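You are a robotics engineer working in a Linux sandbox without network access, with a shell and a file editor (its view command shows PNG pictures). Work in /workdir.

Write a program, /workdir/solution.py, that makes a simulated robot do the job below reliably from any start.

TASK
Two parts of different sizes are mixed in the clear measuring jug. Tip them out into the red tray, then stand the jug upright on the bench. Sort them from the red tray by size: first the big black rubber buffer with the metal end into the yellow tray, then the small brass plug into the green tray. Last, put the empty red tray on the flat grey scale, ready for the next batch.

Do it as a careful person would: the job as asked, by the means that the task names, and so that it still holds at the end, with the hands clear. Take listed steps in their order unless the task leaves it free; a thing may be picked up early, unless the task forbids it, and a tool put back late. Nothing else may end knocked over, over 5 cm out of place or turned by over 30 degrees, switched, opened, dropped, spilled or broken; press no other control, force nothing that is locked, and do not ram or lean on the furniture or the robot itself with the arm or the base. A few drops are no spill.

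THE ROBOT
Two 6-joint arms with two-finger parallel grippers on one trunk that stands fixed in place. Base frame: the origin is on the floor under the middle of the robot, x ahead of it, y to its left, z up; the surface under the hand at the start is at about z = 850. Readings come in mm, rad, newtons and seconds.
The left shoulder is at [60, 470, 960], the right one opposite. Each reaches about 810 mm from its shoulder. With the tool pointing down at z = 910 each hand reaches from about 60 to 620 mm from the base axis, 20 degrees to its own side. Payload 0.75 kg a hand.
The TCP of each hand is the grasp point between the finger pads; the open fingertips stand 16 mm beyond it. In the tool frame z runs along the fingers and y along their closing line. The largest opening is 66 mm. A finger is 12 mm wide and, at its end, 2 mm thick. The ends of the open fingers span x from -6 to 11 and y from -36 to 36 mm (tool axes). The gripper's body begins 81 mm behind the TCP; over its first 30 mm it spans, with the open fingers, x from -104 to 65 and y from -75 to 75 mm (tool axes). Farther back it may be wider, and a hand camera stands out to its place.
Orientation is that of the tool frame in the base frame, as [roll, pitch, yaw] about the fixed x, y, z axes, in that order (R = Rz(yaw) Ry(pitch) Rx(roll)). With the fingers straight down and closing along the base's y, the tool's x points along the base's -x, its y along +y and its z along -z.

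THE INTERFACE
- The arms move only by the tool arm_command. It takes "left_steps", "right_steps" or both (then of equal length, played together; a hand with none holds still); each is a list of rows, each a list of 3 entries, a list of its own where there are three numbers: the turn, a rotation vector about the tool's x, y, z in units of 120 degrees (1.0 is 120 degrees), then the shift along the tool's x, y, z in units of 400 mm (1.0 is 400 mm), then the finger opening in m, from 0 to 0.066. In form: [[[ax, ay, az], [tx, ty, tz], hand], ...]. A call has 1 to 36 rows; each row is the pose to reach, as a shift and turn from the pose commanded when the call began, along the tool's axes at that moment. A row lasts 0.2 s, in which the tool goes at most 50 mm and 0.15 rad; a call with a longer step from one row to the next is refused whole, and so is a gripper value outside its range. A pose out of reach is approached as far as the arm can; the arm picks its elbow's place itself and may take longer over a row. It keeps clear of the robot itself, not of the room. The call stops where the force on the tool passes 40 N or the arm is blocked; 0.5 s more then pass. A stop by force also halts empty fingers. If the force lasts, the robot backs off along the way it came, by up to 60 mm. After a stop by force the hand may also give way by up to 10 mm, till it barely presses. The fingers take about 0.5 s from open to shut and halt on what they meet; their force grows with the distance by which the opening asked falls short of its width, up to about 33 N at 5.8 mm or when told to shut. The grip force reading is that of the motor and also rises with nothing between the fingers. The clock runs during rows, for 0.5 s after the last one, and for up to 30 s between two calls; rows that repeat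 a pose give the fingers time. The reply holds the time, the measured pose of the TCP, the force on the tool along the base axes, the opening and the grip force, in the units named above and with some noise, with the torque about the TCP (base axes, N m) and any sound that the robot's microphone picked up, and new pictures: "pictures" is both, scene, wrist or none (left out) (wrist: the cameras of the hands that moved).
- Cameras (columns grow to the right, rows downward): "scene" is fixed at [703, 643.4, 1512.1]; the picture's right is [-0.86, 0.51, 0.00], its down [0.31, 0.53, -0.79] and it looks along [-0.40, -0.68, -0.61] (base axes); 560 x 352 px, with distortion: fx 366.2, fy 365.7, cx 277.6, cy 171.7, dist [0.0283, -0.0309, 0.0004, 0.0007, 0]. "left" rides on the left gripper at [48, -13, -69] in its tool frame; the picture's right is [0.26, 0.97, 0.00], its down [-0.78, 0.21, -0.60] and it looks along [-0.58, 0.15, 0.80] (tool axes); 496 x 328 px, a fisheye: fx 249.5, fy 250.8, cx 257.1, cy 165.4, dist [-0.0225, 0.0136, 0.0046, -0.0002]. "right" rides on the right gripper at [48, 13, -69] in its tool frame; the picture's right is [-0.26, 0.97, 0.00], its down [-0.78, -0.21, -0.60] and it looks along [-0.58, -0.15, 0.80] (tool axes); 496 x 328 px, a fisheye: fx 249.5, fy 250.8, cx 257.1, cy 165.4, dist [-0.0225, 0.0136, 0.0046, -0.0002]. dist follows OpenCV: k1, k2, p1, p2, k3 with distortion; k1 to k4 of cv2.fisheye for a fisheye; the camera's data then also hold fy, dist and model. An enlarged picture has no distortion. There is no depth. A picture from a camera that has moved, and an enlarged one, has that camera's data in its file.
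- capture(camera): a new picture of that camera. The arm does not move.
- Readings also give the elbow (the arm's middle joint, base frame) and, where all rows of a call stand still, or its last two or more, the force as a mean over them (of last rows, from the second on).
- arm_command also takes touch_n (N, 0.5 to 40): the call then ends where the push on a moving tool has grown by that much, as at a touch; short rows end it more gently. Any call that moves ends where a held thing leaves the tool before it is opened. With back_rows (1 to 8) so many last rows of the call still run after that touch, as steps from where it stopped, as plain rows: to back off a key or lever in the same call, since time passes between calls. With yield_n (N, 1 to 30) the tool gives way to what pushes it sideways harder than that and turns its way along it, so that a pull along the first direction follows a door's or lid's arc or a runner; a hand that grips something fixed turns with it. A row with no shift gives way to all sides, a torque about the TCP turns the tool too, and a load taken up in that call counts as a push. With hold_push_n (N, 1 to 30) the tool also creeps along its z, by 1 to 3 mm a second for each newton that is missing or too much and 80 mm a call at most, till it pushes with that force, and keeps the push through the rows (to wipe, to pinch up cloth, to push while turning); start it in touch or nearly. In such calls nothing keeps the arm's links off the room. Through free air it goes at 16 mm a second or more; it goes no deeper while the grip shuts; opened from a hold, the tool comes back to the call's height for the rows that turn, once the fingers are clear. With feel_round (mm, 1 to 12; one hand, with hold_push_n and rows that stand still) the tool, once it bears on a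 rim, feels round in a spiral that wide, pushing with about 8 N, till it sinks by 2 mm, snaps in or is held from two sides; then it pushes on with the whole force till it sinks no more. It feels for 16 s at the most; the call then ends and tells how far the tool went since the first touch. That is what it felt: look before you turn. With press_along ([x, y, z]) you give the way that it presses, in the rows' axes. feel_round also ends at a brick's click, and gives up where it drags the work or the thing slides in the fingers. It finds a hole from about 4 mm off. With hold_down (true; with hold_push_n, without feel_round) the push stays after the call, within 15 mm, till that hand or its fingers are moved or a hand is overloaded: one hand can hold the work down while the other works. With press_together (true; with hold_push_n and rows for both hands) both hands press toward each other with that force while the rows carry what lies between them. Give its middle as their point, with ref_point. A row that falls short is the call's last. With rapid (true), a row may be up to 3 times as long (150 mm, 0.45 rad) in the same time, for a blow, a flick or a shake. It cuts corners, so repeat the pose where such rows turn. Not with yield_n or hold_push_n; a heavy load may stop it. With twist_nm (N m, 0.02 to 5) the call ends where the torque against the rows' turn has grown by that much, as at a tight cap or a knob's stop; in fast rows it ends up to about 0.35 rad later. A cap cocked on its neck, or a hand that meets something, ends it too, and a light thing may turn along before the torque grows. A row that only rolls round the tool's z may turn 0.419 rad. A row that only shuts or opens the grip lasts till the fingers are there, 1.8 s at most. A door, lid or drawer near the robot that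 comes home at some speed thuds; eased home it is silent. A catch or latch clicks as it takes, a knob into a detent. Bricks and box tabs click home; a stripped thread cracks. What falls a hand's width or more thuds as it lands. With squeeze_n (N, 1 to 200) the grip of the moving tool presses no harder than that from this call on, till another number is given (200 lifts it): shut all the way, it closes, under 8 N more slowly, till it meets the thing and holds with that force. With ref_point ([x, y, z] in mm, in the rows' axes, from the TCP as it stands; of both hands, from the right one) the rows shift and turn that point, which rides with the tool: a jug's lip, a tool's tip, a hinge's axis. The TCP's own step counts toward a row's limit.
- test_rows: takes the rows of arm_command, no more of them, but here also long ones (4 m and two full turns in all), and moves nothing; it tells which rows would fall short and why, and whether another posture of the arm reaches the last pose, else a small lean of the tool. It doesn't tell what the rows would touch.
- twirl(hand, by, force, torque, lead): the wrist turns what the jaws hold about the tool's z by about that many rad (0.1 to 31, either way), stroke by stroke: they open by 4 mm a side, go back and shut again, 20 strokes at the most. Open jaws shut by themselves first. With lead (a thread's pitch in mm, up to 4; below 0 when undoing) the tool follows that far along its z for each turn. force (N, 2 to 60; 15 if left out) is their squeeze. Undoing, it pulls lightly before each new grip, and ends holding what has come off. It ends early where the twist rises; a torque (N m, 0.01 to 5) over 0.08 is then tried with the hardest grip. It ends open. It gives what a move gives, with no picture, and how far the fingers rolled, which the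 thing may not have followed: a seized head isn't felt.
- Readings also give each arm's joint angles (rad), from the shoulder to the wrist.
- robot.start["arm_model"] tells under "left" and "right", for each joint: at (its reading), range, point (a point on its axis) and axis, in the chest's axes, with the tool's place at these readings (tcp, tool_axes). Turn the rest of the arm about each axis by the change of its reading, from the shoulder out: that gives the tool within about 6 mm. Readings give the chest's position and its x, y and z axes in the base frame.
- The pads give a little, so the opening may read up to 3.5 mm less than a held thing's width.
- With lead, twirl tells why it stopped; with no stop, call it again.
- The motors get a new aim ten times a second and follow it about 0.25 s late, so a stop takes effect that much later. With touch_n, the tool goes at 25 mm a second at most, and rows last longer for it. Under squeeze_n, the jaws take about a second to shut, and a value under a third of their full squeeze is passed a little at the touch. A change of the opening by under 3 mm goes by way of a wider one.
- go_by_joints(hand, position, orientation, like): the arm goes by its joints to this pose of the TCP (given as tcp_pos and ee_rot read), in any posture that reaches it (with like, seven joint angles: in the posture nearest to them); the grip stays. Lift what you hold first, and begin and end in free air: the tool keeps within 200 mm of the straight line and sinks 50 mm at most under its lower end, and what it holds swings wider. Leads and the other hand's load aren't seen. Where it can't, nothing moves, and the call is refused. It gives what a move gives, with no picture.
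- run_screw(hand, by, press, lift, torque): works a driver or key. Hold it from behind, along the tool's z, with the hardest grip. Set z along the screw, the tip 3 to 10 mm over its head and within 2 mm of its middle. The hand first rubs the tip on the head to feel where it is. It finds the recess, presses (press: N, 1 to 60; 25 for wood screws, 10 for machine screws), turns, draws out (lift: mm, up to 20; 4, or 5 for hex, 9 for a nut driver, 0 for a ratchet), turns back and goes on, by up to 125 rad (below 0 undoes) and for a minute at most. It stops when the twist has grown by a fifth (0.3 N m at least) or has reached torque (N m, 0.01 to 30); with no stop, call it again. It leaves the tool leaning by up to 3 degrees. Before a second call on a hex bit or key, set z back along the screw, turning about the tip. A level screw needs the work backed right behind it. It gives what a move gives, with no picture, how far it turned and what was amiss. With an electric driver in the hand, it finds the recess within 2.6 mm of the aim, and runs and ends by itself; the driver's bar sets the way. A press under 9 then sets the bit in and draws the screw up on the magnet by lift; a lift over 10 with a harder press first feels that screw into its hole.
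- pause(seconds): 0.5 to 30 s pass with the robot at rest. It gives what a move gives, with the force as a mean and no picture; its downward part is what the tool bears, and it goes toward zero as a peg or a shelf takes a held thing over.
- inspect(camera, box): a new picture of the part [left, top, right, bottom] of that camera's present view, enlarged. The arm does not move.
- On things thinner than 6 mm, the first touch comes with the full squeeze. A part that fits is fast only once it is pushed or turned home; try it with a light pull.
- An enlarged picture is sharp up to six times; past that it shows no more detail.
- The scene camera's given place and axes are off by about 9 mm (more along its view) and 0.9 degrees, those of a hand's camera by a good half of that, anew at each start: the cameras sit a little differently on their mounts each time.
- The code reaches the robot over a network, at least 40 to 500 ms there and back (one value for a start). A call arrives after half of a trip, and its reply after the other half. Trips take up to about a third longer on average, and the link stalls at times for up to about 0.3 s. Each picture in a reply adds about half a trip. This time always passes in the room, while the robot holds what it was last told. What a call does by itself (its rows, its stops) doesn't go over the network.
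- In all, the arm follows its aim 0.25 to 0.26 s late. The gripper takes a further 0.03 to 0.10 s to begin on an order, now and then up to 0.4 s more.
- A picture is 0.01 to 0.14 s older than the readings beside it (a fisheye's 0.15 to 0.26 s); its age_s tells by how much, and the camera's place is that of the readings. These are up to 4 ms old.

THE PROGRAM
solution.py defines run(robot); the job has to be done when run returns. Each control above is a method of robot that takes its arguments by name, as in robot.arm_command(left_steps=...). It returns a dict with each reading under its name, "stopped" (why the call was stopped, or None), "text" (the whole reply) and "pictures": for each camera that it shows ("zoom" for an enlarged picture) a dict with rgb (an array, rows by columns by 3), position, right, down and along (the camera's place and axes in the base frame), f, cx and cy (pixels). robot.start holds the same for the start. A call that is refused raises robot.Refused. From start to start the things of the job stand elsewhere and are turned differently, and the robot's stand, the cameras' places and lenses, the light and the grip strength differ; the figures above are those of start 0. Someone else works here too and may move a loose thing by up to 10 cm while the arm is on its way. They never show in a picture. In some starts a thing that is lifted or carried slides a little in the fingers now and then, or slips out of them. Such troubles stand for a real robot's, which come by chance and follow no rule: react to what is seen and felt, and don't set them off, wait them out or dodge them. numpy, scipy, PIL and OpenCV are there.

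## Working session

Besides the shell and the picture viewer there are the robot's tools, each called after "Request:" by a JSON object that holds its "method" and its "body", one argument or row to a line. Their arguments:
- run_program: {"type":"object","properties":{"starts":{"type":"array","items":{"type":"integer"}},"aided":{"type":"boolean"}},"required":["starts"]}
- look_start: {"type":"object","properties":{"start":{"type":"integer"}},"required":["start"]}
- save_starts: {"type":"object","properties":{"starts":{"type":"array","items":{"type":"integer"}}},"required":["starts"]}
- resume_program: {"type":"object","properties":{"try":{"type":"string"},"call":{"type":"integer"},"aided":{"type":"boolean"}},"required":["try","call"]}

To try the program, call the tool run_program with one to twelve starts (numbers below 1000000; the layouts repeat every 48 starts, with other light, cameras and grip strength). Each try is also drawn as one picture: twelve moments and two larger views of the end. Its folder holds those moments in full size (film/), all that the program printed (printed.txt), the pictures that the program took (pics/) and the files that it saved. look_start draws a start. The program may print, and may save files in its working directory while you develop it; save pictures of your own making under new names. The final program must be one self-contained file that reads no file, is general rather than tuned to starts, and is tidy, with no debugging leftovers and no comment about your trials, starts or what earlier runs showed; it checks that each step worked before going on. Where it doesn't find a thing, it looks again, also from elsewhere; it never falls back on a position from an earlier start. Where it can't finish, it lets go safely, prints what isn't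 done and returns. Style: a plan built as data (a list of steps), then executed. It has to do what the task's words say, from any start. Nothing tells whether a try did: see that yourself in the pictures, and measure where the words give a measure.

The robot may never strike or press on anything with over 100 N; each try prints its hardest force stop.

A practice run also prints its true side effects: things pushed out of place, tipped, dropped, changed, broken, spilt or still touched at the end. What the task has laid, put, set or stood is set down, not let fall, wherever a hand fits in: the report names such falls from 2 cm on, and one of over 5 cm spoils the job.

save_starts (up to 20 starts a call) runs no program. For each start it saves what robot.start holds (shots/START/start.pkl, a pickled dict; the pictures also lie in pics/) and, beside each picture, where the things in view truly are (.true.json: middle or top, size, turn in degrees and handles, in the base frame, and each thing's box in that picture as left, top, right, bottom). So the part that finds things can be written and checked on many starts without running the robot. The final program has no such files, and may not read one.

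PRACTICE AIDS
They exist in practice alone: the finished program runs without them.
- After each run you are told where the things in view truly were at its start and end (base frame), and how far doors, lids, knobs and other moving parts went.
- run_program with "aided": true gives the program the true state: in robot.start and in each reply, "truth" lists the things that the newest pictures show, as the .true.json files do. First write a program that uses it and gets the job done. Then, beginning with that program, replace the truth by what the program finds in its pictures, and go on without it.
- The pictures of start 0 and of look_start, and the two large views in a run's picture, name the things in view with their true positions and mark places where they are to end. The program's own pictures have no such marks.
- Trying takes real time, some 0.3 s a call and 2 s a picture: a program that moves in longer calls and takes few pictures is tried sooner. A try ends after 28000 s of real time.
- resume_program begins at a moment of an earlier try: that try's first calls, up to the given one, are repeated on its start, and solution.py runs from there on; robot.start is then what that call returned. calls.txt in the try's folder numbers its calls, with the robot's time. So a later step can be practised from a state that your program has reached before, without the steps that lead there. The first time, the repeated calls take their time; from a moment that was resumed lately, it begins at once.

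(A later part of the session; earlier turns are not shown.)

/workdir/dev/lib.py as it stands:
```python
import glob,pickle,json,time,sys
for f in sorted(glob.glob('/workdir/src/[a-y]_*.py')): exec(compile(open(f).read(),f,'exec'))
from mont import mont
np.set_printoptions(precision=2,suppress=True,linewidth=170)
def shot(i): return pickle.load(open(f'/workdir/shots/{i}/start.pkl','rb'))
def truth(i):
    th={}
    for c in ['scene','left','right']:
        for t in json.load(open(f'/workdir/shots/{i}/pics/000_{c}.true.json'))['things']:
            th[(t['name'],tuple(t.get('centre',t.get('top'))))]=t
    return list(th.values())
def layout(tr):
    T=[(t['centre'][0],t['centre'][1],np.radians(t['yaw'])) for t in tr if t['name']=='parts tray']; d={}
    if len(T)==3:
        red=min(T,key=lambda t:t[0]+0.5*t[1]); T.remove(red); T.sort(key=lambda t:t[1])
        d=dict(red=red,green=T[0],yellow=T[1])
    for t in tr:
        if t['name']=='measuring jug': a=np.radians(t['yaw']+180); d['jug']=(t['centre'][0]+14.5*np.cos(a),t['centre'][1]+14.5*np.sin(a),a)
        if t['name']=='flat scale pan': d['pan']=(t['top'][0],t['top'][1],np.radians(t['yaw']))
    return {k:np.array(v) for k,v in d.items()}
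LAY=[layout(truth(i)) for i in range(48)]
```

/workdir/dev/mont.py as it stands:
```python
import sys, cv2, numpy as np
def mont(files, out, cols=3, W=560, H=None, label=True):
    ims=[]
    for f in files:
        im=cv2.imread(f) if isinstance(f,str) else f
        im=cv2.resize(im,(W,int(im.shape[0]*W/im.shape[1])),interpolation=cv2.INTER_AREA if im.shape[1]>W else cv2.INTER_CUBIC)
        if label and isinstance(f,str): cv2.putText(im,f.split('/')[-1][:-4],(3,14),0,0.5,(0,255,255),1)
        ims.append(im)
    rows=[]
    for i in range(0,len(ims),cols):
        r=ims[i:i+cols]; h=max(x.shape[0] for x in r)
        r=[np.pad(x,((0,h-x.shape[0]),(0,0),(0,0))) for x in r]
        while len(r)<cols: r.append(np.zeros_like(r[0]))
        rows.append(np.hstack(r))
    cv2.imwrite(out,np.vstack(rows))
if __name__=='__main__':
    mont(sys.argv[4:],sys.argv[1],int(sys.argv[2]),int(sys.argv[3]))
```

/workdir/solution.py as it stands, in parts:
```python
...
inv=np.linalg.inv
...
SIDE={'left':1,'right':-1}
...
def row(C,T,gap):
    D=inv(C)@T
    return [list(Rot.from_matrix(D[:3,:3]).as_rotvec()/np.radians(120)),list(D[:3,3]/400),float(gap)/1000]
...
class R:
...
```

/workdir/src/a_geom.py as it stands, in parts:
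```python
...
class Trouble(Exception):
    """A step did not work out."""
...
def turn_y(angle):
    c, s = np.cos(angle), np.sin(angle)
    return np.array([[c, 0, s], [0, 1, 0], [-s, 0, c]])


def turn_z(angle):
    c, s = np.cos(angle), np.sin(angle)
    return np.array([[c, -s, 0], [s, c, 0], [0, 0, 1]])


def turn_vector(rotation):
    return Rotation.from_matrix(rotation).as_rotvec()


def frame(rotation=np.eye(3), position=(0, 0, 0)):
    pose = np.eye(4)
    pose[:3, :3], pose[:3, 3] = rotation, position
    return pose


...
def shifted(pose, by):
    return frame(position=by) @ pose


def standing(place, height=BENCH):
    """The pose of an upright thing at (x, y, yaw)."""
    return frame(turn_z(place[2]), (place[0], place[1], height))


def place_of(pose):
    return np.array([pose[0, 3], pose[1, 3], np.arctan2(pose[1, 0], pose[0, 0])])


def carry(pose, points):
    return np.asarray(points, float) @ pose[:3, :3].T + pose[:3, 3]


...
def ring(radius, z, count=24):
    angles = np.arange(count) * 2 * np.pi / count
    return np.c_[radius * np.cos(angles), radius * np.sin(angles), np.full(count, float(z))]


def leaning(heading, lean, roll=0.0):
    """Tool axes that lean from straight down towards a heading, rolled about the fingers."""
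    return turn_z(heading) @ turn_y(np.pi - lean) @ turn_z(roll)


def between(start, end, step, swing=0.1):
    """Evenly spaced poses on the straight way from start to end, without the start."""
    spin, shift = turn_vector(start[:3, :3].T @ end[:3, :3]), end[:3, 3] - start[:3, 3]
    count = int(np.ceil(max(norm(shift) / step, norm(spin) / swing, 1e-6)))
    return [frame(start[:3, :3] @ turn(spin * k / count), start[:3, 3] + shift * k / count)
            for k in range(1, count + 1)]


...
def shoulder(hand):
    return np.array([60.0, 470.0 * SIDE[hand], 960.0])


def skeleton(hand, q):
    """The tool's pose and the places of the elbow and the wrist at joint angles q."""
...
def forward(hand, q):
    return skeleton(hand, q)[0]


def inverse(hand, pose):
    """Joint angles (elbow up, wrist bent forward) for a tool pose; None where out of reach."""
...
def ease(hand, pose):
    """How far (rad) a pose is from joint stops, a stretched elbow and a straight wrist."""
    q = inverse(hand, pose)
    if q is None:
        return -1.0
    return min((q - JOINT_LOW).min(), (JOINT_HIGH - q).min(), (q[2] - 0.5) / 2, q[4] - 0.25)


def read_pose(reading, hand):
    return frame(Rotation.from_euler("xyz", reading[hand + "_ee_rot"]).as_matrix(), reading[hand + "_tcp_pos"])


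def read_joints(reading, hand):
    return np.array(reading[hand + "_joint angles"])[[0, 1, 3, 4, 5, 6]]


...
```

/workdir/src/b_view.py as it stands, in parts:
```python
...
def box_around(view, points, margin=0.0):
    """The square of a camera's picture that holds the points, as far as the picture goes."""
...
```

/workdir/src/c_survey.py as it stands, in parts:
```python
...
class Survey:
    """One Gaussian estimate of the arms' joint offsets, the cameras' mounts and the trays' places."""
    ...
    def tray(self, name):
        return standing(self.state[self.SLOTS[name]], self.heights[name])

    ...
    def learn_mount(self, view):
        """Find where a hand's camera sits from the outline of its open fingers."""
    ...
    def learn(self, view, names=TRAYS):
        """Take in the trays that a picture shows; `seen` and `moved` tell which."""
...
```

```bash
cd /workdir/dev; cat > feas4.py <<'E'
from lib import *
SH=np.vstack([ring(47.5,0),ring(60,145),[[73,0,145]]])
def at(d,psi,phi,th):
    Rm=turn_z(psi)@turn_y(th)@turn_z(phi); lip=Rm@turn_z(-phi)@[60,0,145]
    low=(SH@Rm.T)[:,2].min()
    return frame(Rm,np.array([d['red'][0]-lip[0]-25*np.cos(psi),d['red'][1]-lip[1]-25*np.sin(psi),893-low]))
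def path(d,psi,phi,G,top=140):
    P=[at(d,psi,phi,th)@G for th in rad(np.arange(80,top+1,10))]
    A=standing(d['jug'],895)@G
    return [A]+between(A,P[0],40,0.2)+P[1:]
def ok(P):
    if min(ease('left',T) for T in P)<0.08: return False
    Q=np.array([inverse('left',T) for T in P]); return abs(np.diff(Q,axis=0)).max()<0.7
for p in (22,30):
  G=frame(leaning(-np.pi/2,rad(90-p),np.pi),(-95,0,90))
  for phi in (-20,0,15,30):
    print(p,phi,[(psi,int(sum(ok(path(d,rad(psi),rad(phi),G)) for d in LAY))) for psi in range(15,151,15)])
E
python feas4.py
```

```text
22 -20 [(15, 0), (30, 0), (45, 8), (60, 48), (75, 48), (90, 43), (105, 35), (120, 2), (135, 0), (150, 0)]
22 0 [(15, 0), (30, 0), (45, 0), (60, 45), (75, 48), (90, 41), (105, 30), (120, 12), (135, 0), (150, 0)]
22 15 [(15, 0), (30, 0), (45, 0), (60, 5), (75, 42), (90, 37), (105, 24), (120, 8), (135, 0), (150, 0)]
22 30 [(15, 41), (30, 23), (45, 1), (60, 0), (75, 10), (90, 30), (105, 20), (120, 7), (135, 0), (150, 0)]
30 -20 [(15, 0), (30, 0), (45, 0), (60, 36), (75, 48), (90, 48), (105, 40), (120, 6), (135, 0), (150, 0)]
30 0 [(15, 0), (30, 0), (45, 0), (60, 17), (75, 48), (90, 43), (105, 36), (120, 23), (135, 5), (150, 0)]
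30 15 [(15, 0), (30, 0), (45, 0), (60, 0), (75, 40), (90, 41), (105, 34), (120, 22), (135, 7), (150, 0)]
30 30 [(15, 30), (30, 39), (45, 6), (60, 0), (75, 0), (90, 32), (105, 29), (120, 19), (135, 8), (150, 1)]
```

```bash
cd /workdir/src; cat > g_arm.py <<'E'
# ---------------------------------------------------------------- moving and looking

OPEN = 66.0


def lag(hand, q, way):
    """How far friction and weight keep each joint from its command after it moved the given way."""
    tool, elbow, wrist = skeleton(hand, q)
    radii = [norm((point - shoulder(hand))[:2]) for point in (elbow, wrist, carry(tool, (0, 0, -110)))]
    load = np.dot(radii, (0.0069, 0.0029, 0.0088))
    rising = np.array([-0.0015, -0.002, -0.008, -0.003, -0.003, -0.004])
    falling = np.array([0.0015, 0.0043 * load, 0.004, 0.003, 0.003, 0.004])
    return (rising + falling) / 2 + way * (rising - falling) / 2


class Arm:
    """Moves one hand through true poses, allowing for joint offsets, friction and sag."""

    def __init__(self, cell, hand):
        self.cell, self.hand, self.gap = cell, hand, OPEN
        self.command = read_pose(cell.reading, hand)
        self.wanted = read_joints(cell.reading, hand)
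        self.way, self.bias = np.zeros(6), np.zeros(6)

    @property
    def offsets(self):
        return self.cell.survey.offsets(self.hand)

    @property
    def pose(self):
        """Where the tool is."""
        return forward(self.hand, read_joints(self.cell.reading, self.hand) + self.offsets)

    @property
    def aim(self):
        """Where the tool was last sent."""
        return forward(self.hand, self.wanted + self.offsets)

    @property
    def opening(self):
        return self.cell.reading[self.hand + "_finger_gap"]

    def joints(self, pose):
        q = inverse(self.hand, pose)
        if q is None:
            raise Trouble(f"a pose is out of the {self.hand} arm's reach")
        return q - self.offsets

    def play(self, path, gaps=None, adapt=True, **options):
        """Run through joint readings, a row each. Returns why it stopped early, or None."""
        steps, last, way, command = [], self.wanted, self.way, self.command
        for q, gap in zip(path, [self.gap] * len(path) if gaps is None else gaps):
            way = np.where(abs(q - last) > 4e-4, np.sign(q - last), way)
            target = forward(self.hand, q - lag(self.hand, q, way) - self.bias)
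            steps += [(pose, gap, q, way) for pose in between(command, target, 48, 0.145)]
            last, command = q, target
        while steps:
            chunk, steps = steps[:36], steps[36:]
            changes = [inv(self.command) @ step[0] for step in chunk]
            rows = [[(turn_vector(change[:3, :3]) / rad(120)).tolist(), (change[:3, 3] / 400).tolist(),
                     float(np.clip(step[1], 0, OPEN)) / 1000] for change, step in zip(changes, chunk)]
            self.cell.reading = self.cell.robot.arm_command(**{self.hand + "_steps": rows}, **options)
            self.command, self.gap, self.wanted, self.way = chunk[-1]
            reached = read_joints(self.cell.reading, self.hand)
            if self.cell.reading["stopped"]:
                _, self.gap, _, self.way = min(chunk, key=lambda step: abs(step[2] - reached).sum())
                self.wanted = reached
                self.command = forward(self.hand, reached - lag(self.hand, reached, self.way) - self.bias)
                return self.cell.reading["stopped"]
        if adapt:
            self.bias = np.clip(self.bias + reached - self.wanted, -0.05, 0.05)
        return None

    def follow(self, poses, rest=1, **options):
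        path = [self.joints(pose) for pose in poses]
        return self.play(path + path[-1:] * rest, **options)

    def line(self, pose, step=25, swing=0.1, **options):
        """Go straight to a pose, by so many mm and rad a row."""
        return self.follow(between(self.aim, pose, step, swing), **options)

    def swing(self, pose, **options):
        """Go to a pose by turning each joint evenly."""
        goal = self.joints(pose)
        for count in itertools.count(1):
            path = list(np.linspace(self.wanted, goal, count + 1))
            poses = [forward(self.hand, q) for q in path]
            if all(len(between(a, b, 36, 0.13)) == 1 for a, b in zip(poses, poses[1:])):
                return self.play(path[1:] + [goal], **options)

    def grip(self, gap, rows=1, **options):
        """Set the fingers, gradually over so many rows."""
        gaps = list(np.linspace(self.opening, gap, rows + 1)[1:]) + [gap] * 2
        return self.play([self.wanted] * len(gaps), gaps, adapt=False, **options)


class Cell:
    """The robot, its newest readings and what its pictures have shown."""

    def __init__(self, robot):
        self.robot, self.reading = robot, robot.start
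        self.survey = Survey(robot.start)
        self.arms = {hand: Arm(self, hand) for hand in SIDE}

    def view(self, camera, box=None):
        """A new picture, or an enlarged part of one."""
        if box is None:
            picture = self.robot.capture(camera=camera)["pictures"][camera]
        else:
            picture = self.robot.inspect(camera=camera, box=box)["pictures"]["zoom"]
        return self.survey.view(camera, picture, self.reading)

    def look(self, camera, box=None):
        return self.survey.learn(self.view(camera, box))


E
cd ../dev; cat > hook.py <<'E'

# ---- dev hook
import pickle as _pk, time as _time, traceback as _tb
LOG=[]; NOTES=[]
def note(*a):
    NOTES.append(f"[{len(LOG)-1}] "+' '.join(np.array2string(x,precision=1,suppress_small=True,max_line_width=200) if isinstance(x,np.ndarray) else (f'{x:.2f}' if isinstance(x,(float,np.floating)) else str(x)) for x in a))
class Spy:
    def __init__(s,r): s._r=r; s.start=r.start; s.Refused=r.Refused; s.truth=r.start.get('truth'); LOG.append(('start',{},r.start))
    def __getattr__(s,n):
        f=getattr(s._r,n)
        def g(**kw):
            r=f(**kw); LOG.append((n,kw,r))
            if r.get('truth'): s.truth=r['truth']
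            if r.get('stopped'): note('STOPPED',r['stopped'])
            if 'sound' in r['text'] or 'heard' in r['text']: note('SOUND',[l for l in r['text'].split('\n') if 'sound' in l or 'heard' in l])
            return r
        return g
def layout(tr):
    T=[(t['centre'][0],t['centre'][1],np.radians(t['yaw'])) for t in tr if t['name']=='parts tray']; d={}
    if len(T)==3:
        red=min(T,key=lambda t:t[0]+0.5*t[1]); T.remove(red); T.sort(key=lambda t:t[1])
        d=dict(red=red,green=T[0],yellow=T[1])
    for t in tr:
        if t['name']=='measuring jug': a=np.radians(t['yaw']+180); d['jug']=(t['centre'][0]+14.5*np.cos(a),t['centre'][1]+14.5*np.sin(a),a)
        if t['name']=='flat scale pan': d['pan']=(t['top'][0],t['top'][1],np.radians(t['yaw']))
    return {k:np.array(v) for k,v in d.items()}
_play=Arm.play; JL=[]
def _p(self,path,*a,**kw):
    b=self.bias.copy(); w0=self.wanted.copy(); r=_play(self,path,*a,**kw)
    JL.append(dict(h=self.hand,call=len(LOG)-1,w0=w0,wanted=self.wanted.copy(),way=self.way.copy(),bias=b,q=read_joints(self.cell.reading,self.hand),stop=r,err=self.pose[:3,3]-self.aim[:3,3],cmd=self.command.copy(),state=self.cell.survey.state.copy()))
    return r
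Arm.play=_p
_run=run
def run(robot):
    t0=_time.process_time()
    try: _run(Spy(robot))
    except Exception: note(_tb.format_exc()); print('CRASH')
    note('cpu',_time.process_time()-t0)
    _pk.dump((LOG,JL),open('log.pkl','wb')); open('notes.txt','w').write('\n'.join(NOTES)+'\n')
E
cat > x3.py <<'E'
JUG_SHAPE=np.vstack([ring(47.5,0),ring(60,145),[[73,0,145]]])
GRIP=frame(leaning(-np.pi/2,rad(60),np.pi),(-95,0,90))@frame(position=-PAD+[0,0,3])
def pour_pose(red,psi,phi,th,back=25,z=893):
    Rm=turn_z(psi)@turn_y(th)@turn_z(phi); lip=Rm@turn_z(-phi)@[66,0,145]
    low=(JUG_SHAPE@Rm.T)[:,2].min()
    return frame(Rm,np.array([red[0]-lip[0]-back*np.cos(psi),red[1]-lip[1]-back*np.sin(psi),z-low]))
def tell(robot,*names):
    for t in robot.truth:
        if t['name'] in names: note('   truth',t['name'],t['centre'],'yaw',t['yaw'],'tilt',t['tilt'],t['foot_top_z'])
def run(robot):
    cell=Cell(robot); S=cell.survey; s=robot.start; L=cell.arms['left']; R=cell.arms['right']
    for h in SIDE: S.learn_mount(S.view(h,s['pictures'][h],s))
    for c in ('scene','left','right'): S.learn(S.view(c,s['pictures'][c],s))
    tr=layout(s['truth'])
    def off(): 
        d=np.mean([S.state[S.SLOTS[n]][:2]-tr[n][:2] for n in S.TRAYS],0); note('frame offset',d,S.seen,S.moved,np.degrees(L.offsets)); return np.r_[d,0]
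    R.swing(frame(leaning(0.3,0.2),[260,-420,1120]))
    L.swing(frame(leaning(-1.0,0.0,0.0),[330,60,1100])); cell.look('left'); off()
    J=standing(tr['jug']+off()); G=J@GRIP
    L.swing(shifted(G,[-40,-40,170])); cell.look('left'); off()
    pre=G@frame(position=(0,0,-70))
    L.line(pre); cell.look('left'); J=standing(tr['jug']+off()); G=J@GRIP
    cell.view('left',[110,0,390,260])
    L.grip(40); L.line(G@frame(position=(0,0,-30)),12); L.line(G,8); note('err',L.pose[:3,3]-G[:3,3])
    cell.view('left'); L.grip(0,3); note('gap',L.opening,cell.reading['left_grip_force']); cell.view('left'); tell(robot,'measuring jug')
    held=inv(J)@L.pose
    L.line(shifted(L.aim,[0,0,50]),10); cell.view('left'); tell(robot,'measuring jug'); note('err',L.pose[:3,3]-L.aim[:3,3],(L.pose@inv(held))[:3,3],L.opening)
    red=place_of(S.tray('red'))
    psi=max(rad(np.arange(55,121,5)),key=lambda p:min(ease('left',pour_pose(red,p,0,th)@held) for th in rad([80,100,120,140])))
    note('psi',np.degrees(psi))
    def zoom():
        v=S.view('scene',s['pictures']['scene'],cell.reading); cell.view('scene',box_around(v,carry(S.tray('red'),TRAY_CORNERS*[1.2,1.5,5])))
        tell(robot,'measuring jug','rubber buffer','brass plug'); note('err',L.pose[:3,3]-L.aim[:3,3],L.opening)
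    L.line(pour_pose(red,psi,0,rad(75))@held,20,0.08); zoom()
    for a,b in ((75,95),(95,110),(110,120),(120,130),(130,140)):
        L.follow([pour_pose(red,psi,0,rad(t))@held for t in np.arange(a+2,b+.1,1.5)]); note('tilt',b); zoom()
    L.follow([pour_pose(red,psi,0,rad(t),z=905)@held for t in np.arange(135,74,-5)])
    L.line(shifted(J,[0,0,50])@held,20,0.1); cell.look('left'); tell(robot,'measuring jug')
    L.line(shifted(J,[0,0,15])@held,8); L.line(shifted(J,[0,0,-1])@held,4,adapt=False); L.grip(40,3)
    L.line(L.aim@frame(position=(0,0,-70)),12); L.line(shifted(L.aim,[0,0,150])); L.grip(66)
    hd=np.arctan2(red[1]-470,red[0]-60)
    for ro,d in ((0,0),(1.2,0),(-1.2,0)):
        T=frame(leaning(hd,0.3,ro),[red[0]-25*np.cos(hd),red[1]-25*np.sin(hd),1010])
        L.swing(shifted(T,[0,0,40])); L.line(T); v=cell.look('left'); cell.view('left',box_around(v,carry(S.tray('red'),TRAY_CORNERS))); off()
    tell(robot,'measuring jug','rubber buffer','brass plug')
E
cat > mk.sh <<'E'
#!/bin/sh
cd /workdir; cat src/[a-y]_*.py "$@" dev/hook.py > solution.py; python -c "import ast;ast.parse(open('/workdir/solution.py').read())"; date
E
chmod +x mk.sh; ./mk.sh dev/x3.py
```

```text
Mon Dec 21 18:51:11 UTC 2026
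```

Request:
{"method": "run_program", "body": {
  "starts": [15],
  "aided": true
}}

```text
start 15: the program ran to its end; ended at 89 s after 49 calls; force stops 0; side effects: jug tipped; picture: runs/007_start15/film.png
truly, at the start (base frame, mm): measuring jug middle [361.0, 235.0, 922.0], turned -90.0 degrees; parts tray middle [387.0, -9.0, 867.0], turned -86.0 degrees; packing top top [600.0, 95.0, 850.0], turned -90.0 degrees; rubber buffer middle [361.0, 230.0, 879.0], turned -90.0 degrees; parts tray middle [555.0, 155.0, 867.0], turned 85.0 degrees; brass plug middle [361.0, 270.0, 869.0], turned -90.0 degrees; parts tray middle [551.0, -33.0, 867.0], turned -1.0 degrees; flat scale pan top [419.0, -200.0, 868.0], turned -90.0 degrees; flat scale middle [401.0, -200.0, 859.0], turned -90.0 degrees; flat scale tare button middle [315.0, -255.0, 869.0], slid to -0.0 (shut 0.0, open 2.0)
truly, at the end (base frame, mm): measuring jug middle [404.0, 226.0, 925.0], turned -98.0 degrees; parts tray middle [392.0, 245.0, 867.0], turned -85.0 degrees; packing top top [600.0, 95.0, 850.0], turned -90.0 degrees; rubber buffer middle [409.0, 310.0, 885.0], turned 107.0 degrees; parts tray middle [555.0, 155.0, 867.0], turned 85.0 degrees; brass plug middle [361.0, 310.0, 867.0], turned 99.0 degrees; parts tray middle [551.0, -33.0, 867.0], turned -1.0 degrees; flat scale pan top [419.0, -211.0, 868.0], turned -90.0 degrees; flat scale middle [401.0, -211.0, 859.0], turned -90.0 degrees; flat scale tare button middle [315.0, -265.0, 869.0], slid to -0.0 (shut 0.0, open 2.0); emergency stop button middle [490.0, -475.0, 920.0], slid to 0.0 (shut 0.0, open 8.0); stop button middle [490.0, -611.0, 901.0], slid to -0.0 (shut 0.0, open 4.0); main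 switch middle [560.0, -475.0, 908.0], turned to 90.0 degrees (shut 0.0, open 90.0); roller direction switch middle [560.0, -543.0, 907.0], turned to 90.0 degrees (shut 0.0, open 90.0); start button middle [490.0, -679.0, 901.0], slid to -0.0 (shut 0.0, open 4.0)
truly, parts that move: flat scale tare button slides from 0 (shut) to 2 (open) mm: -0 at the start, -0 to -0 on the way, -0 at the end; emergency stop button slides from 0 (shut) to 8 (open) mm: 0 at the start, 0 to 0 on the way, 0 at the end; main switch turns from 0 (shut) to 90 (open) degrees: 90 at the start, 90 to 90 on the way, 90 at the end; roller direction switch turns from 0 (shut) to 90 (open) degrees: 90 at the start, 90 to 90 on the way, 90 at the end; start button slides from 0 (shut) to 4 (open) mm: -0 at the start, -0 to -0 on the way, -0 at the end; stop button slides from 0 (shut) to 4 (open) mm: -0 at the start, -0 to -0 on the way, -0 at the end; mode switch turns from 0 (shut) to 90 (open) degrees: 0 at the start, 0 to 0 on the way, 0 at the end; reset button slides from 0 (shut) to 4 (open) mm: -0 at the start, -0 to -0 on the way, -0 at the end
```

```bash
cd /workdir; cat runs/007_start15/notes.txt | cut -c1-170
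```

```text
[3] frame offset [7.4 2.8] {'red', 'yellow', 'green'} set() [-0.1 -0.1 -0.5 -0.5 -0.2 -2.9]
[3] frame offset [7.4 2.8] {'red', 'yellow', 'green'} set() [-0.1 -0.1 -0.5 -0.5 -0.2 -2.9]
[5] frame offset [7.8 2.5] {'red', 'yellow', 'green'} set() [-0.3 -0.6  0.7 -0.2 -1.  -3. ]
[7] frame offset [18.   0.9] {'red', 'yellow', 'green'} {'green'} [-0.2 -0.7  0.7 -0.1 -1.  -2.8]
[11] err [-0.7 -1.6  0.1]
[13] gap 7.70 23.20
[14]    truth measuring jug [378.0, 232.0, 922.0] yaw -92.00 tilt 0 [850.0, 995.0]
[16]    truth measuring jug [374.0, 233.0, 954.0] yaw -90.00 tilt 6 [872.0, 1036.0]
[16] err [ 0.   1.5 -9.3] [374.6 253.6 890.1] 7.00
[16] psi 85.00
[18]    truth measuring jug [381.0, -122.0, 974.0] yaw -103.00 tilt 75 [869.0, 1078.0]
[18]    truth rubber buffer [404.0, -157.0, 937.0] yaw -22.00 tilt 81 [907.0, 968.0]
[18]    truth brass plug [380.0, -159.0, 914.0] yaw -37.00 tilt 81 [893.0, 934.0]
[18] err [1.8 1.1 1.3] 6.30
[19] tilt 95
[20]    truth measuring jug [379.0, -102.0, 978.0] yaw 102.00 tilt 95 [884.0, 1072.0]
[20]    truth rubber buffer [390.0, -106.0, 932.0] yaw 63.00 tilt 140 [896.0, 967.0]
[20]    truth brass plug [374.0, -151.0, 932.0] yaw 61.00 tilt 108 [910.0, 954.0]
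[20] err [-2.2 -4.3 -8.9] 6.30
[21] tilt 110
[22]    truth measuring jug [383.0, -76.0, 1008.0] yaw 90.00 tilt 111 [899.0, 1117.0]
[22]    truth rubber buffer [429.0, 39.0, 881.0] yaw 101.00 tilt 70 [849.0, 913.0]
[22]    truth brass plug [371.0, 30.0, 867.0] yaw 125.00 tilt 95 [846.0, 889.0]
[22] err [-0.5  1.   8.8] 6.30
[23] tilt 120
[24]    truth measuring jug [386.0, -56.0, 1004.0] yaw 89.00 tilt 120 [890.0, 1118.0]
[24]    truth rubber buffer [429.0, 39.0, 881.0] yaw 101.00 tilt 70 [849.0, 913.0]
[24]    truth brass plug [371.0, 30.0, 867.0] yaw 125.00 tilt 95 [846.0, 889.0]
[24] err [-0.1 -0.3  0.5] 6.30
[25] tilt 130
[26]    truth measuring jug [387.0, -37.0, 1010.0] yaw 88.00 tilt 130 [894.0, 1126.0]
[26]    truth rubber buffer [429.0, 39.0, 881.0] yaw 101.00 tilt 70 [849.0, 913.0]
[26]    truth brass plug [371.0, 30.0, 867.0] yaw 125.00 tilt 95 [846.0, 889.0]
[26] err [-1.   0.9  4.4] 6.40
[27] tilt 140
[28]    truth measuring jug [390.0, -18.0, 1006.0] yaw 87.00 tilt 141 [892.0, 1120.0]
[28]    truth rubber buffer [429.0, 39.0, 881.0] yaw 101.00 tilt 70 [849.0, 913.0]
[28]    truth brass plug [371.0, 30.0, 867.0] yaw 125.00 tilt 95 [846.0, 889.0]
[28] err [0.7 0.7 2.3] 6.40
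[31]    truth measuring jug [371.0, 227.0, 966.0] yaw -90.00 tilt 7 [882.0, 1051.0]
[41] frame offset [5.1 1.2] {'yellow', 'green'} {'green'} [-0.1 -0.7  0.7 -0.1 -0.9 -2.6]
[45] frame offset [4.3 1.4] {'green'} set() [-0.  -0.7  0.7 -0.1 -0.8 -2.5]
[49] frame offset [4.6 2.1] {'yellow', 'green'} set() [-0.1 -0.6  0.6 -0.1 -0.8 -2.6]
[49]    truth measuring jug [404.0, 226.0, 925.0] yaw -98.00 tilt 66 [825.0, 1024.0]
[49]    truth rubber buffer [409.0, 310.0, 885.0] yaw 107.00 tilt 34 [851.0, 920.0]
[49]    truth brass plug [361.0, 310.0, 867.0] yaw 99.00 tilt 95 [846.0, 889.0]
[49] cpu 16.63
```

View /workdir/runs/007_start15/film.png

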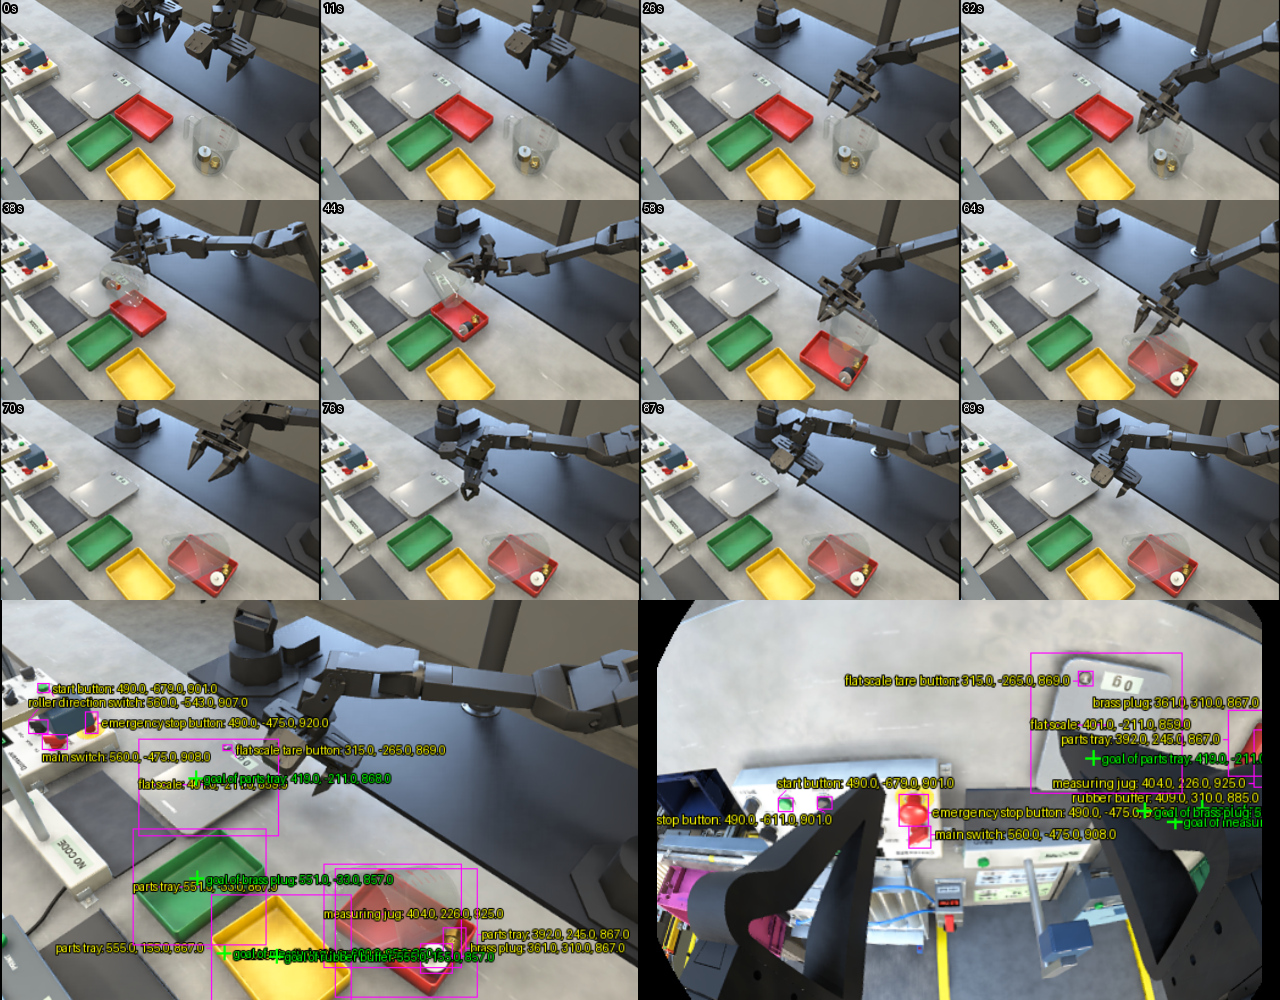

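```bash
cd /workdir; ls; ls src dev runs; cat src/a_geom.py src/b_view.py
```

```text
dev
pics
runs
shots
solution.py
src
start0
dev:
005_start15.ba
005_start15.fit
005_start3.ba
005_start3.fit
ba.py
base.py
cal15.pkl
cal3.pkl
feas.py
feas2.py
feas3.py
feas4.py
fing.pkl
fing.py
fr.py
full.py
hook.py
jv.py
kin.py
lay.py
lay.txt
lay2.py
lays.py
lib.py
m.png
mk.sh
mont.py
ov.py
sc0.png
sc1.png
sc2.png
sc3.png
t1.py
t2.py
tfit.py
x1.py
x2.py
x3.py
xr.py

runs:
004_start15
005_start15
005_start3
006_start15
006_start3
007_start15

src:
a_geom.py
b_view.py
c_survey.py
g_arm.py
"""Tip two parts out of a jug, sort them into trays and put the emptied tray on the scale.

The trays and the fingers, whose shapes are known, serve as calibration targets: every
picture refines the arms' joint offsets, the cameras' mounts and the trays' places together.
Lengths are in mm, angles in rad, poses are 4 x 4 matrices in the base frame.
"""
import itertools
from functools import cached_property

import cv2
import numpy as np
from scipy.ndimage import map_coordinates
from scipy.spatial.transform import Rotation

BENCH = 850.0
UP = np.array([0.0, 0.0, 1.0])
inv, norm, rad = np.linalg.inv, np.linalg.norm, np.radians


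class Trouble(Exception):
    """A step did not work out."""


# ---------------------------------------------------------------- geometry

def turn(vector):
    return cv2.Rodrigues(np.array(vector, float))[0]


def turn_y(angle):
    c, s = np.cos(angle), np.sin(angle)
    return np.array([[c, 0, s], [0, 1, 0], [-s, 0, c]])


def turn_z(angle):
    c, s = np.cos(angle), np.sin(angle)
    return np.array([[c, -s, 0], [s, c, 0], [0, 0, 1]])


def turn_vector(rotation):
    return Rotation.from_matrix(rotation).as_rotvec()


def frame(rotation=np.eye(3), position=(0, 0, 0)):
    pose = np.eye(4)
    pose[:3, :3], pose[:3, 3] = rotation, position
    return pose


def nudge(six):
    """The pose of a small shift and rotation vector."""
    return frame(turn(six[3:6]), six[:3])


def shifted(pose, by):
    return frame(position=by) @ pose


def standing(place, height=BENCH):
    """The pose of an upright thing at (x, y, yaw)."""
    return frame(turn_z(place[2]), (place[0], place[1], height))


def place_of(pose):
    return np.array([pose[0, 3], pose[1, 3], np.arctan2(pose[1, 0], pose[0, 0])])


def carry(pose, points):
    return np.asarray(points, float) @ pose[:3, :3].T + pose[:3, 3]


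def unit(vectors):
    return vectors / (norm(vectors, axis=-1, keepdims=True) + 1e-12)


def wrap(angle, period=2 * np.pi):
    return (angle + period / 2) % period - period / 2


def ring(radius, z, count=24):
    angles = np.arange(count) * 2 * np.pi / count
    return np.c_[radius * np.cos(angles), radius * np.sin(angles), np.full(count, float(z))]


def leaning(heading, lean, roll=0.0):
    """Tool axes that lean from straight down towards a heading, rolled about the fingers."""
    return turn_z(heading) @ turn_y(np.pi - lean) @ turn_z(roll)


def between(start, end, step, swing=0.1):
    """Evenly spaced poses on the straight way from start to end, without the start."""
    spin, shift = turn_vector(start[:3, :3].T @ end[:3, :3]), end[:3, 3] - start[:3, 3]
    count = int(np.ceil(max(norm(shift) / step, norm(spin) / swing, 1e-6)))
    return [frame(start[:3, :3] @ turn(spin * k / count), start[:3, 3] + shift * k / count)
            for k in range(1, count + 1)]


def jacobian(function, at, steps):
    value = function(at)
    return value, np.stack([(function(at + step) - value) / norm(step) for step in np.diag(steps)], axis=1)


# ---------------------------------------------------------------- the arms' kinematics

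SIDE = {"left": 1, "right": -1}
OTHER = {"left": "right", "right": "left"}
UPPER_ARM, FOREARM, HAND = np.array([60.0, 0, 300.0]), 300.0, 200.0
JOINT_LOW = np.array([-3.054, -1.815, 0.035, -3.054, -1.833, -3.054])
JOINT_HIGH = np.array([3.054, 1.222, 3.107, 3.054, 2.199, 3.054])


def shoulder(hand):
    return np.array([60.0, 470.0 * SIDE[hand], 960.0])


def skeleton(hand, q):
    """The tool's pose and the places of the elbow and the wrist at joint angles q."""
    sense = -SIDE[hand]
    upper = turn_z(sense * q[0]) @ turn_y(q[1])
    fore = upper @ turn_y(q[2])
    axes = fore @ turn_z(sense * q[3]) @ turn_y(q[4]) @ turn_z(sense * q[5])
    elbow = shoulder(hand) + upper @ UPPER_ARM
    wrist = elbow + FOREARM * fore[:, 2]
    return frame(axes, wrist + HAND * axes[:, 2]), elbow, wrist


def forward(hand, q):
    return skeleton(hand, q)[0]


def inverse(hand, pose):
    """Joint angles (elbow up, wrist bent forward) for a tool pose; None where out of reach."""
    sense, upper = -SIDE[hand], norm(UPPER_ARM)
    wrist = pose[:3, 3] - HAND * pose[:3, 2] - shoulder(hand)
    cosine = (wrist @ wrist - upper ** 2 - FOREARM ** 2) / (2 * upper * FOREARM)
    if abs(cosine) > 1:
        return None
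    bend, crank = np.arccos(cosine), np.arctan2(UPPER_ARM[0], UPPER_ARM[2])
    waist = np.arctan2(wrist[1], wrist[0])
    pitch = (np.arctan2(norm(wrist[:2]), wrist[2]) - crank
             - np.arctan2(FOREARM * np.sin(bend), upper + FOREARM * cosine))
    rest = (turn_z(waist) @ turn_y(pitch + bend + crank)).T @ pose[:3, :3]
    q = np.array([sense * waist, pitch, bend + crank, sense * np.arctan2(rest[1, 2], rest[0, 2]),
                  np.arccos(np.clip(rest[2, 2], -1, 1)), sense * np.arctan2(rest[2, 1], -rest[2, 0])])
    return q if np.all((q >= JOINT_LOW) & (q <= JOINT_HIGH)) else None


def ease(hand, pose):
    """How far (rad) a pose is from joint stops, a stretched elbow and a straight wrist."""
    q = inverse(hand, pose)
    if q is None:
        return -1.0
    return min((q - JOINT_LOW).min(), (JOINT_HIGH - q).min(), (q[2] - 0.5) / 2, q[4] - 0.25)


def read_pose(reading, hand):
    return frame(Rotation.from_euler("xyz", reading[hand + "_ee_rot"]).as_matrix(), reading[hand + "_tcp_pos"])


def read_joints(reading, hand):
    return np.array(reading[hand + "_joint angles"])[[0, 1, 3, 4, 5, 6]]


# ---------------------------------------------------------------- the fingers' shape

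FINGER_TIP = 15.5
PAD = np.array([3.0, 0.0, 0.0])


def finger_section(back, gap):
    """Least x, greatest x, inner y, outer y and z of a finger, so far back from its tip."""
    return -1.5 - 0.33 * back, 8.3 + 0.21 * back, gap / 2, gap / 2 + 1.2 + 0.39 * back, FINGER_TIP - back


def finger_corners(gap, side, backs):
    return np.array([(x, side * y, z) for x0, x1, y0, y1, z in (finger_section(b, gap) for b in backs)
                     for x in (x0, x1) for y in (y0, y1)])


def finger_outline(gap):
    """Points, directions and outward normals of the open fingers' outline in their camera."""
    rows = []
    for side in (1, -1):
        for back in np.linspace(3, 22, 8):
            _, x, _, y, z = finger_section(back, gap)
            rows.append([(x, side * y, z), (0.21, side * 0.39, -1), (1, 0, 0)])
        for x in np.linspace(0.5, 6.3, 6):
            rows.append([(x, side * gap / 2, FINGER_TIP), (1, 0, 0), (0, 0, 1)])
        for back in np.linspace(3, 35, 8):
            x, _, y, _, z = finger_section(back, gap)
            rows.append([(x, side * (y + 0.08 * back), z), (-0.33, side * 0.08, -1), (-1, 0, 0)])
    return np.array(rows, float).transpose(1, 0, 2)


# ---------------------------------------------------------------- pictures

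def sample(image, pixels, outside=np.nan):
    return map_coordinates(image, [pixels[..., 1], pixels[..., 0]], order=1, cval=outside)


def blur(image, sigma):
    return cv2.GaussianBlur(image.astype(np.float32), (0, 0), sigma)


def fill_hull(image, pixels, value=1):
    hull = cv2.convexHull(np.clip(pixels * 8, -1e5, 1e5).astype(np.int32))
    cv2.fillConvexPoly(image, hull, value, shift=3)


def camera_pose(picture):
    u, _, v = np.linalg.svd(np.c_[picture["right"], picture["down"], picture["along"]])
    return frame(u @ v, picture["position"])


class View:
    """A picture with the arm's readings at that time; `pose` is the camera's best known pose."""

    def __init__(self, camera, picture, reading, mounts):
        self.camera, self.picture, self.rgb = camera, picture, picture["rgb"]
        self.given = self.pose = camera_pose(picture)
        self.focal = picture["f"]
        self.arms = {hand: read_joints(reading, hand) for hand in SIDE}
        self.gaps = {hand: reading[hand + "_finger_gap"] for hand in SIDE}
        self.mount = mounts.get(camera)

    def project(self, points, pose=None):
        pose, lens = self.pose if pose is None else pose, self.picture
        local = (np.asarray(points, float) - pose[:3, 3]) @ pose[:3, :3]
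        x, y, z = local[..., 0], local[..., 1], local[..., 2]
        if lens.get("model") == "fisheye":
            radius = np.hypot(x, y) + 1e-9
            angle = np.arctan2(radius, z)
            scale = angle * np.polyval([*lens["dist"][3::-1], 1], np.minimum(angle, 1.5) ** 2) / radius
            x, y = x * scale, y * scale
        else:
            x, y = x / np.maximum(z, 1), y / np.maximum(z, 1)
            if "dist" in lens:
                k1, k2, p1, p2, k3 = lens["dist"]
                r2 = np.minimum(x * x + y * y, 1.5)
                gain = np.polyval([k3, k2, k1, 1], r2)
                x, y = (x * gain + 2 * p1 * x * y + p2 * (r2 + 2 * x * x),
                        y * gain + 2 * p2 * x * y + p1 * (r2 + 2 * y * y))
        return np.stack([x * lens["f"] + lens["cx"], y * lens.get("fy", lens["f"]) + lens["cy"]], axis=-1)

    def outline(self, points, along, outward, pose=None):
        """Pixels of outline points and the outward normals there."""
        pixels = self.project(points, pose)
        normals = unit(self.project(points + 0.3 * along, pose) - pixels)[..., ::-1] * [1, -1]
        side = ((self.project(points + 0.3 * outward, pose) - pixels) * normals).sum(-1, keepdims=True)
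        return pixels, np.where(side < 0, -normals, normals)

    def plan(self, image, corner, shape, cell, height, outside=0.0):
        """The image laid onto a level plane: rows run along x and columns along y."""
        x, y = np.mgrid[:shape[0], :shape[1]] * cell
        pixels = self.project(np.stack([x + corner[0], y + corner[1], np.full(shape, height)], axis=-1))
        return cv2.remap(image.astype(np.float32), pixels.astype(np.float32), None, cv2.INTER_LINEAR,
                         borderValue=outside)

    @cached_property
    def clear(self):
        """1 where the robot does not hide the room."""
        hidden = np.zeros(self.rgb.shape[:2], np.uint8)
        if self.mount is None:
            for hand, q in self.arms.items():
                tool, elbow, wrist = skeleton(hand, q)
                fingers = [finger_corners(self.gaps[hand], side, (0, 70)) for side in (1, -1)]
                body = np.array(list(itertools.product((-100, 40), (-60, 60), (-81, -130))))
                ball = np.array(list(itertools.product((-25, 25), repeat=3)))
                links = [np.vstack([a + ball, b + ball]) for a, b in
                         ((shoulder(hand), elbow), (elbow, wrist), (wrist, carry(tool, (0, 0, -100))))]
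                for solid in links + [carry(tool, points) for points in fingers + [body]]:
                    if ((solid - self.pose[:3, 3]) @ self.pose[:3, 2]).min() > 20:
                        fill_hull(hidden, self.project(solid))
        else:
            gap = self.gaps[self.camera]
            for side in (1, -1):
                knuckle = itertools.product((-25, 27), (side * (gap / 2 + 3), side * (gap / 2 + 32)), (-30, -70))
                for solid in (finger_corners(gap, side, np.linspace(0, 70, 15)), np.array(list(knuckle))):
                    fill_hull(hidden, self.project(solid, self.mount))
            margin = 2 * int(0.012 * self.focal) + 1
            hidden = cv2.dilate(hidden, np.ones((margin, margin), np.uint8))
        return 1 - hidden.astype(np.float32)

    @cached_property
    def colour(self):
        """The picture balanced so that its bright, dull parts, mostly the bench, are grey."""
        rgb = self.rgb.astype(np.float32)
        total = rgb.sum(2)
        dull = (total > 240) & (rgb.max(2) < 250) & (np.ptp(rgb, axis=2) < 0.11 * total)
        if dull.mean() < 0.01:
            return rgb
        grey = np.median(rgb[dull], axis=0)
        return rgb * (grey.mean() / grey)

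    @cached_property
    def brightness(self):
        return blur(np.log(self.rgb.mean(2) + 30), 0.8)

    @cached_property
    def paints(self):
        """For each tray colour: how strong it is, and where it is."""
        red, green, blue = np.moveaxis(self.colour, 2, 0)
        total = red + green + blue + 40
        strength = {"red": red - (green + blue) / 2, "green": green - (red + blue) / 2,
                    "yellow": (red + green) / 2 - blue}
        where = {"red": (red - np.maximum(green, blue) > 0.12 * total) & (green - blue < 0.45 * (red - blue)),
                 "green": green - np.maximum(red, blue) > 0.05 * total,
                 "yellow": (np.minimum(red, green) - blue > 0.10 * total) & (green > 0.6 * red) & (red > 0.9 * green)}
        return {name: (blur(strength[name], 0.7), where[name].astype(np.float32)) for name in where}

    def snap(self, image, pixels, normals, reach, least, region=None):
        """Find the steepest fall of the image along each normal, within reach pixels.

        With a region, the fall has to lead out of it. Returns which were found, and where.
        """
        steps = np.arange(-np.ceil(reach) - 3, np.ceil(reach) + 3.1, 0.5)
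        line = pixels[:, None] + steps[:, None] * normals[:, None]
        values = sample(image, line)
        fall = np.nan_to_num(values[:, 5:-7] - values[:, 7:-5])
        allowed = np.ones_like(fall, bool)
        if region is not None:
            inside, free = sample(region, line), sample(self.clear, line)
            allowed = (inside[:, :-12] > 0.5) & (inside[:, 12:] < 0.5) & (free[:, 6:-6] > 0.9)
        rows, best = np.arange(len(pixels)), np.where(allowed, fall, 0).argmax(1)
        middle = np.clip(best, 1, fall.shape[1] - 2)
        before, peak, after = (fall[rows, middle + k] for k in (-1, 0, 1))
        found = (best == middle) & (peak > least) & (peak >= np.maximum(before, after))
        offset = steps[6:-6][middle] + 0.25 * (before - after) / np.minimum(before - 2 * peak + after, -1e-6)
        return found, pixels + offset[:, None] * normals


def box_around(view, points, margin=0.0):
    """The square of a camera's picture that holds the points, as far as the picture goes."""
    height, width = view.rgb.shape[:2]
    pixels = np.clip(view.project(points), 0, [width, height])
    low, high = pixels.min(0) - margin, pixels.max(0) + margin
    half = np.maximum((high - low) / 2, 20)
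    middle = (low + high) / 2
    return [int(v) for v in np.clip(np.r_[middle - half, middle + half], 0, [width - 1, height - 1] * 2)]
```

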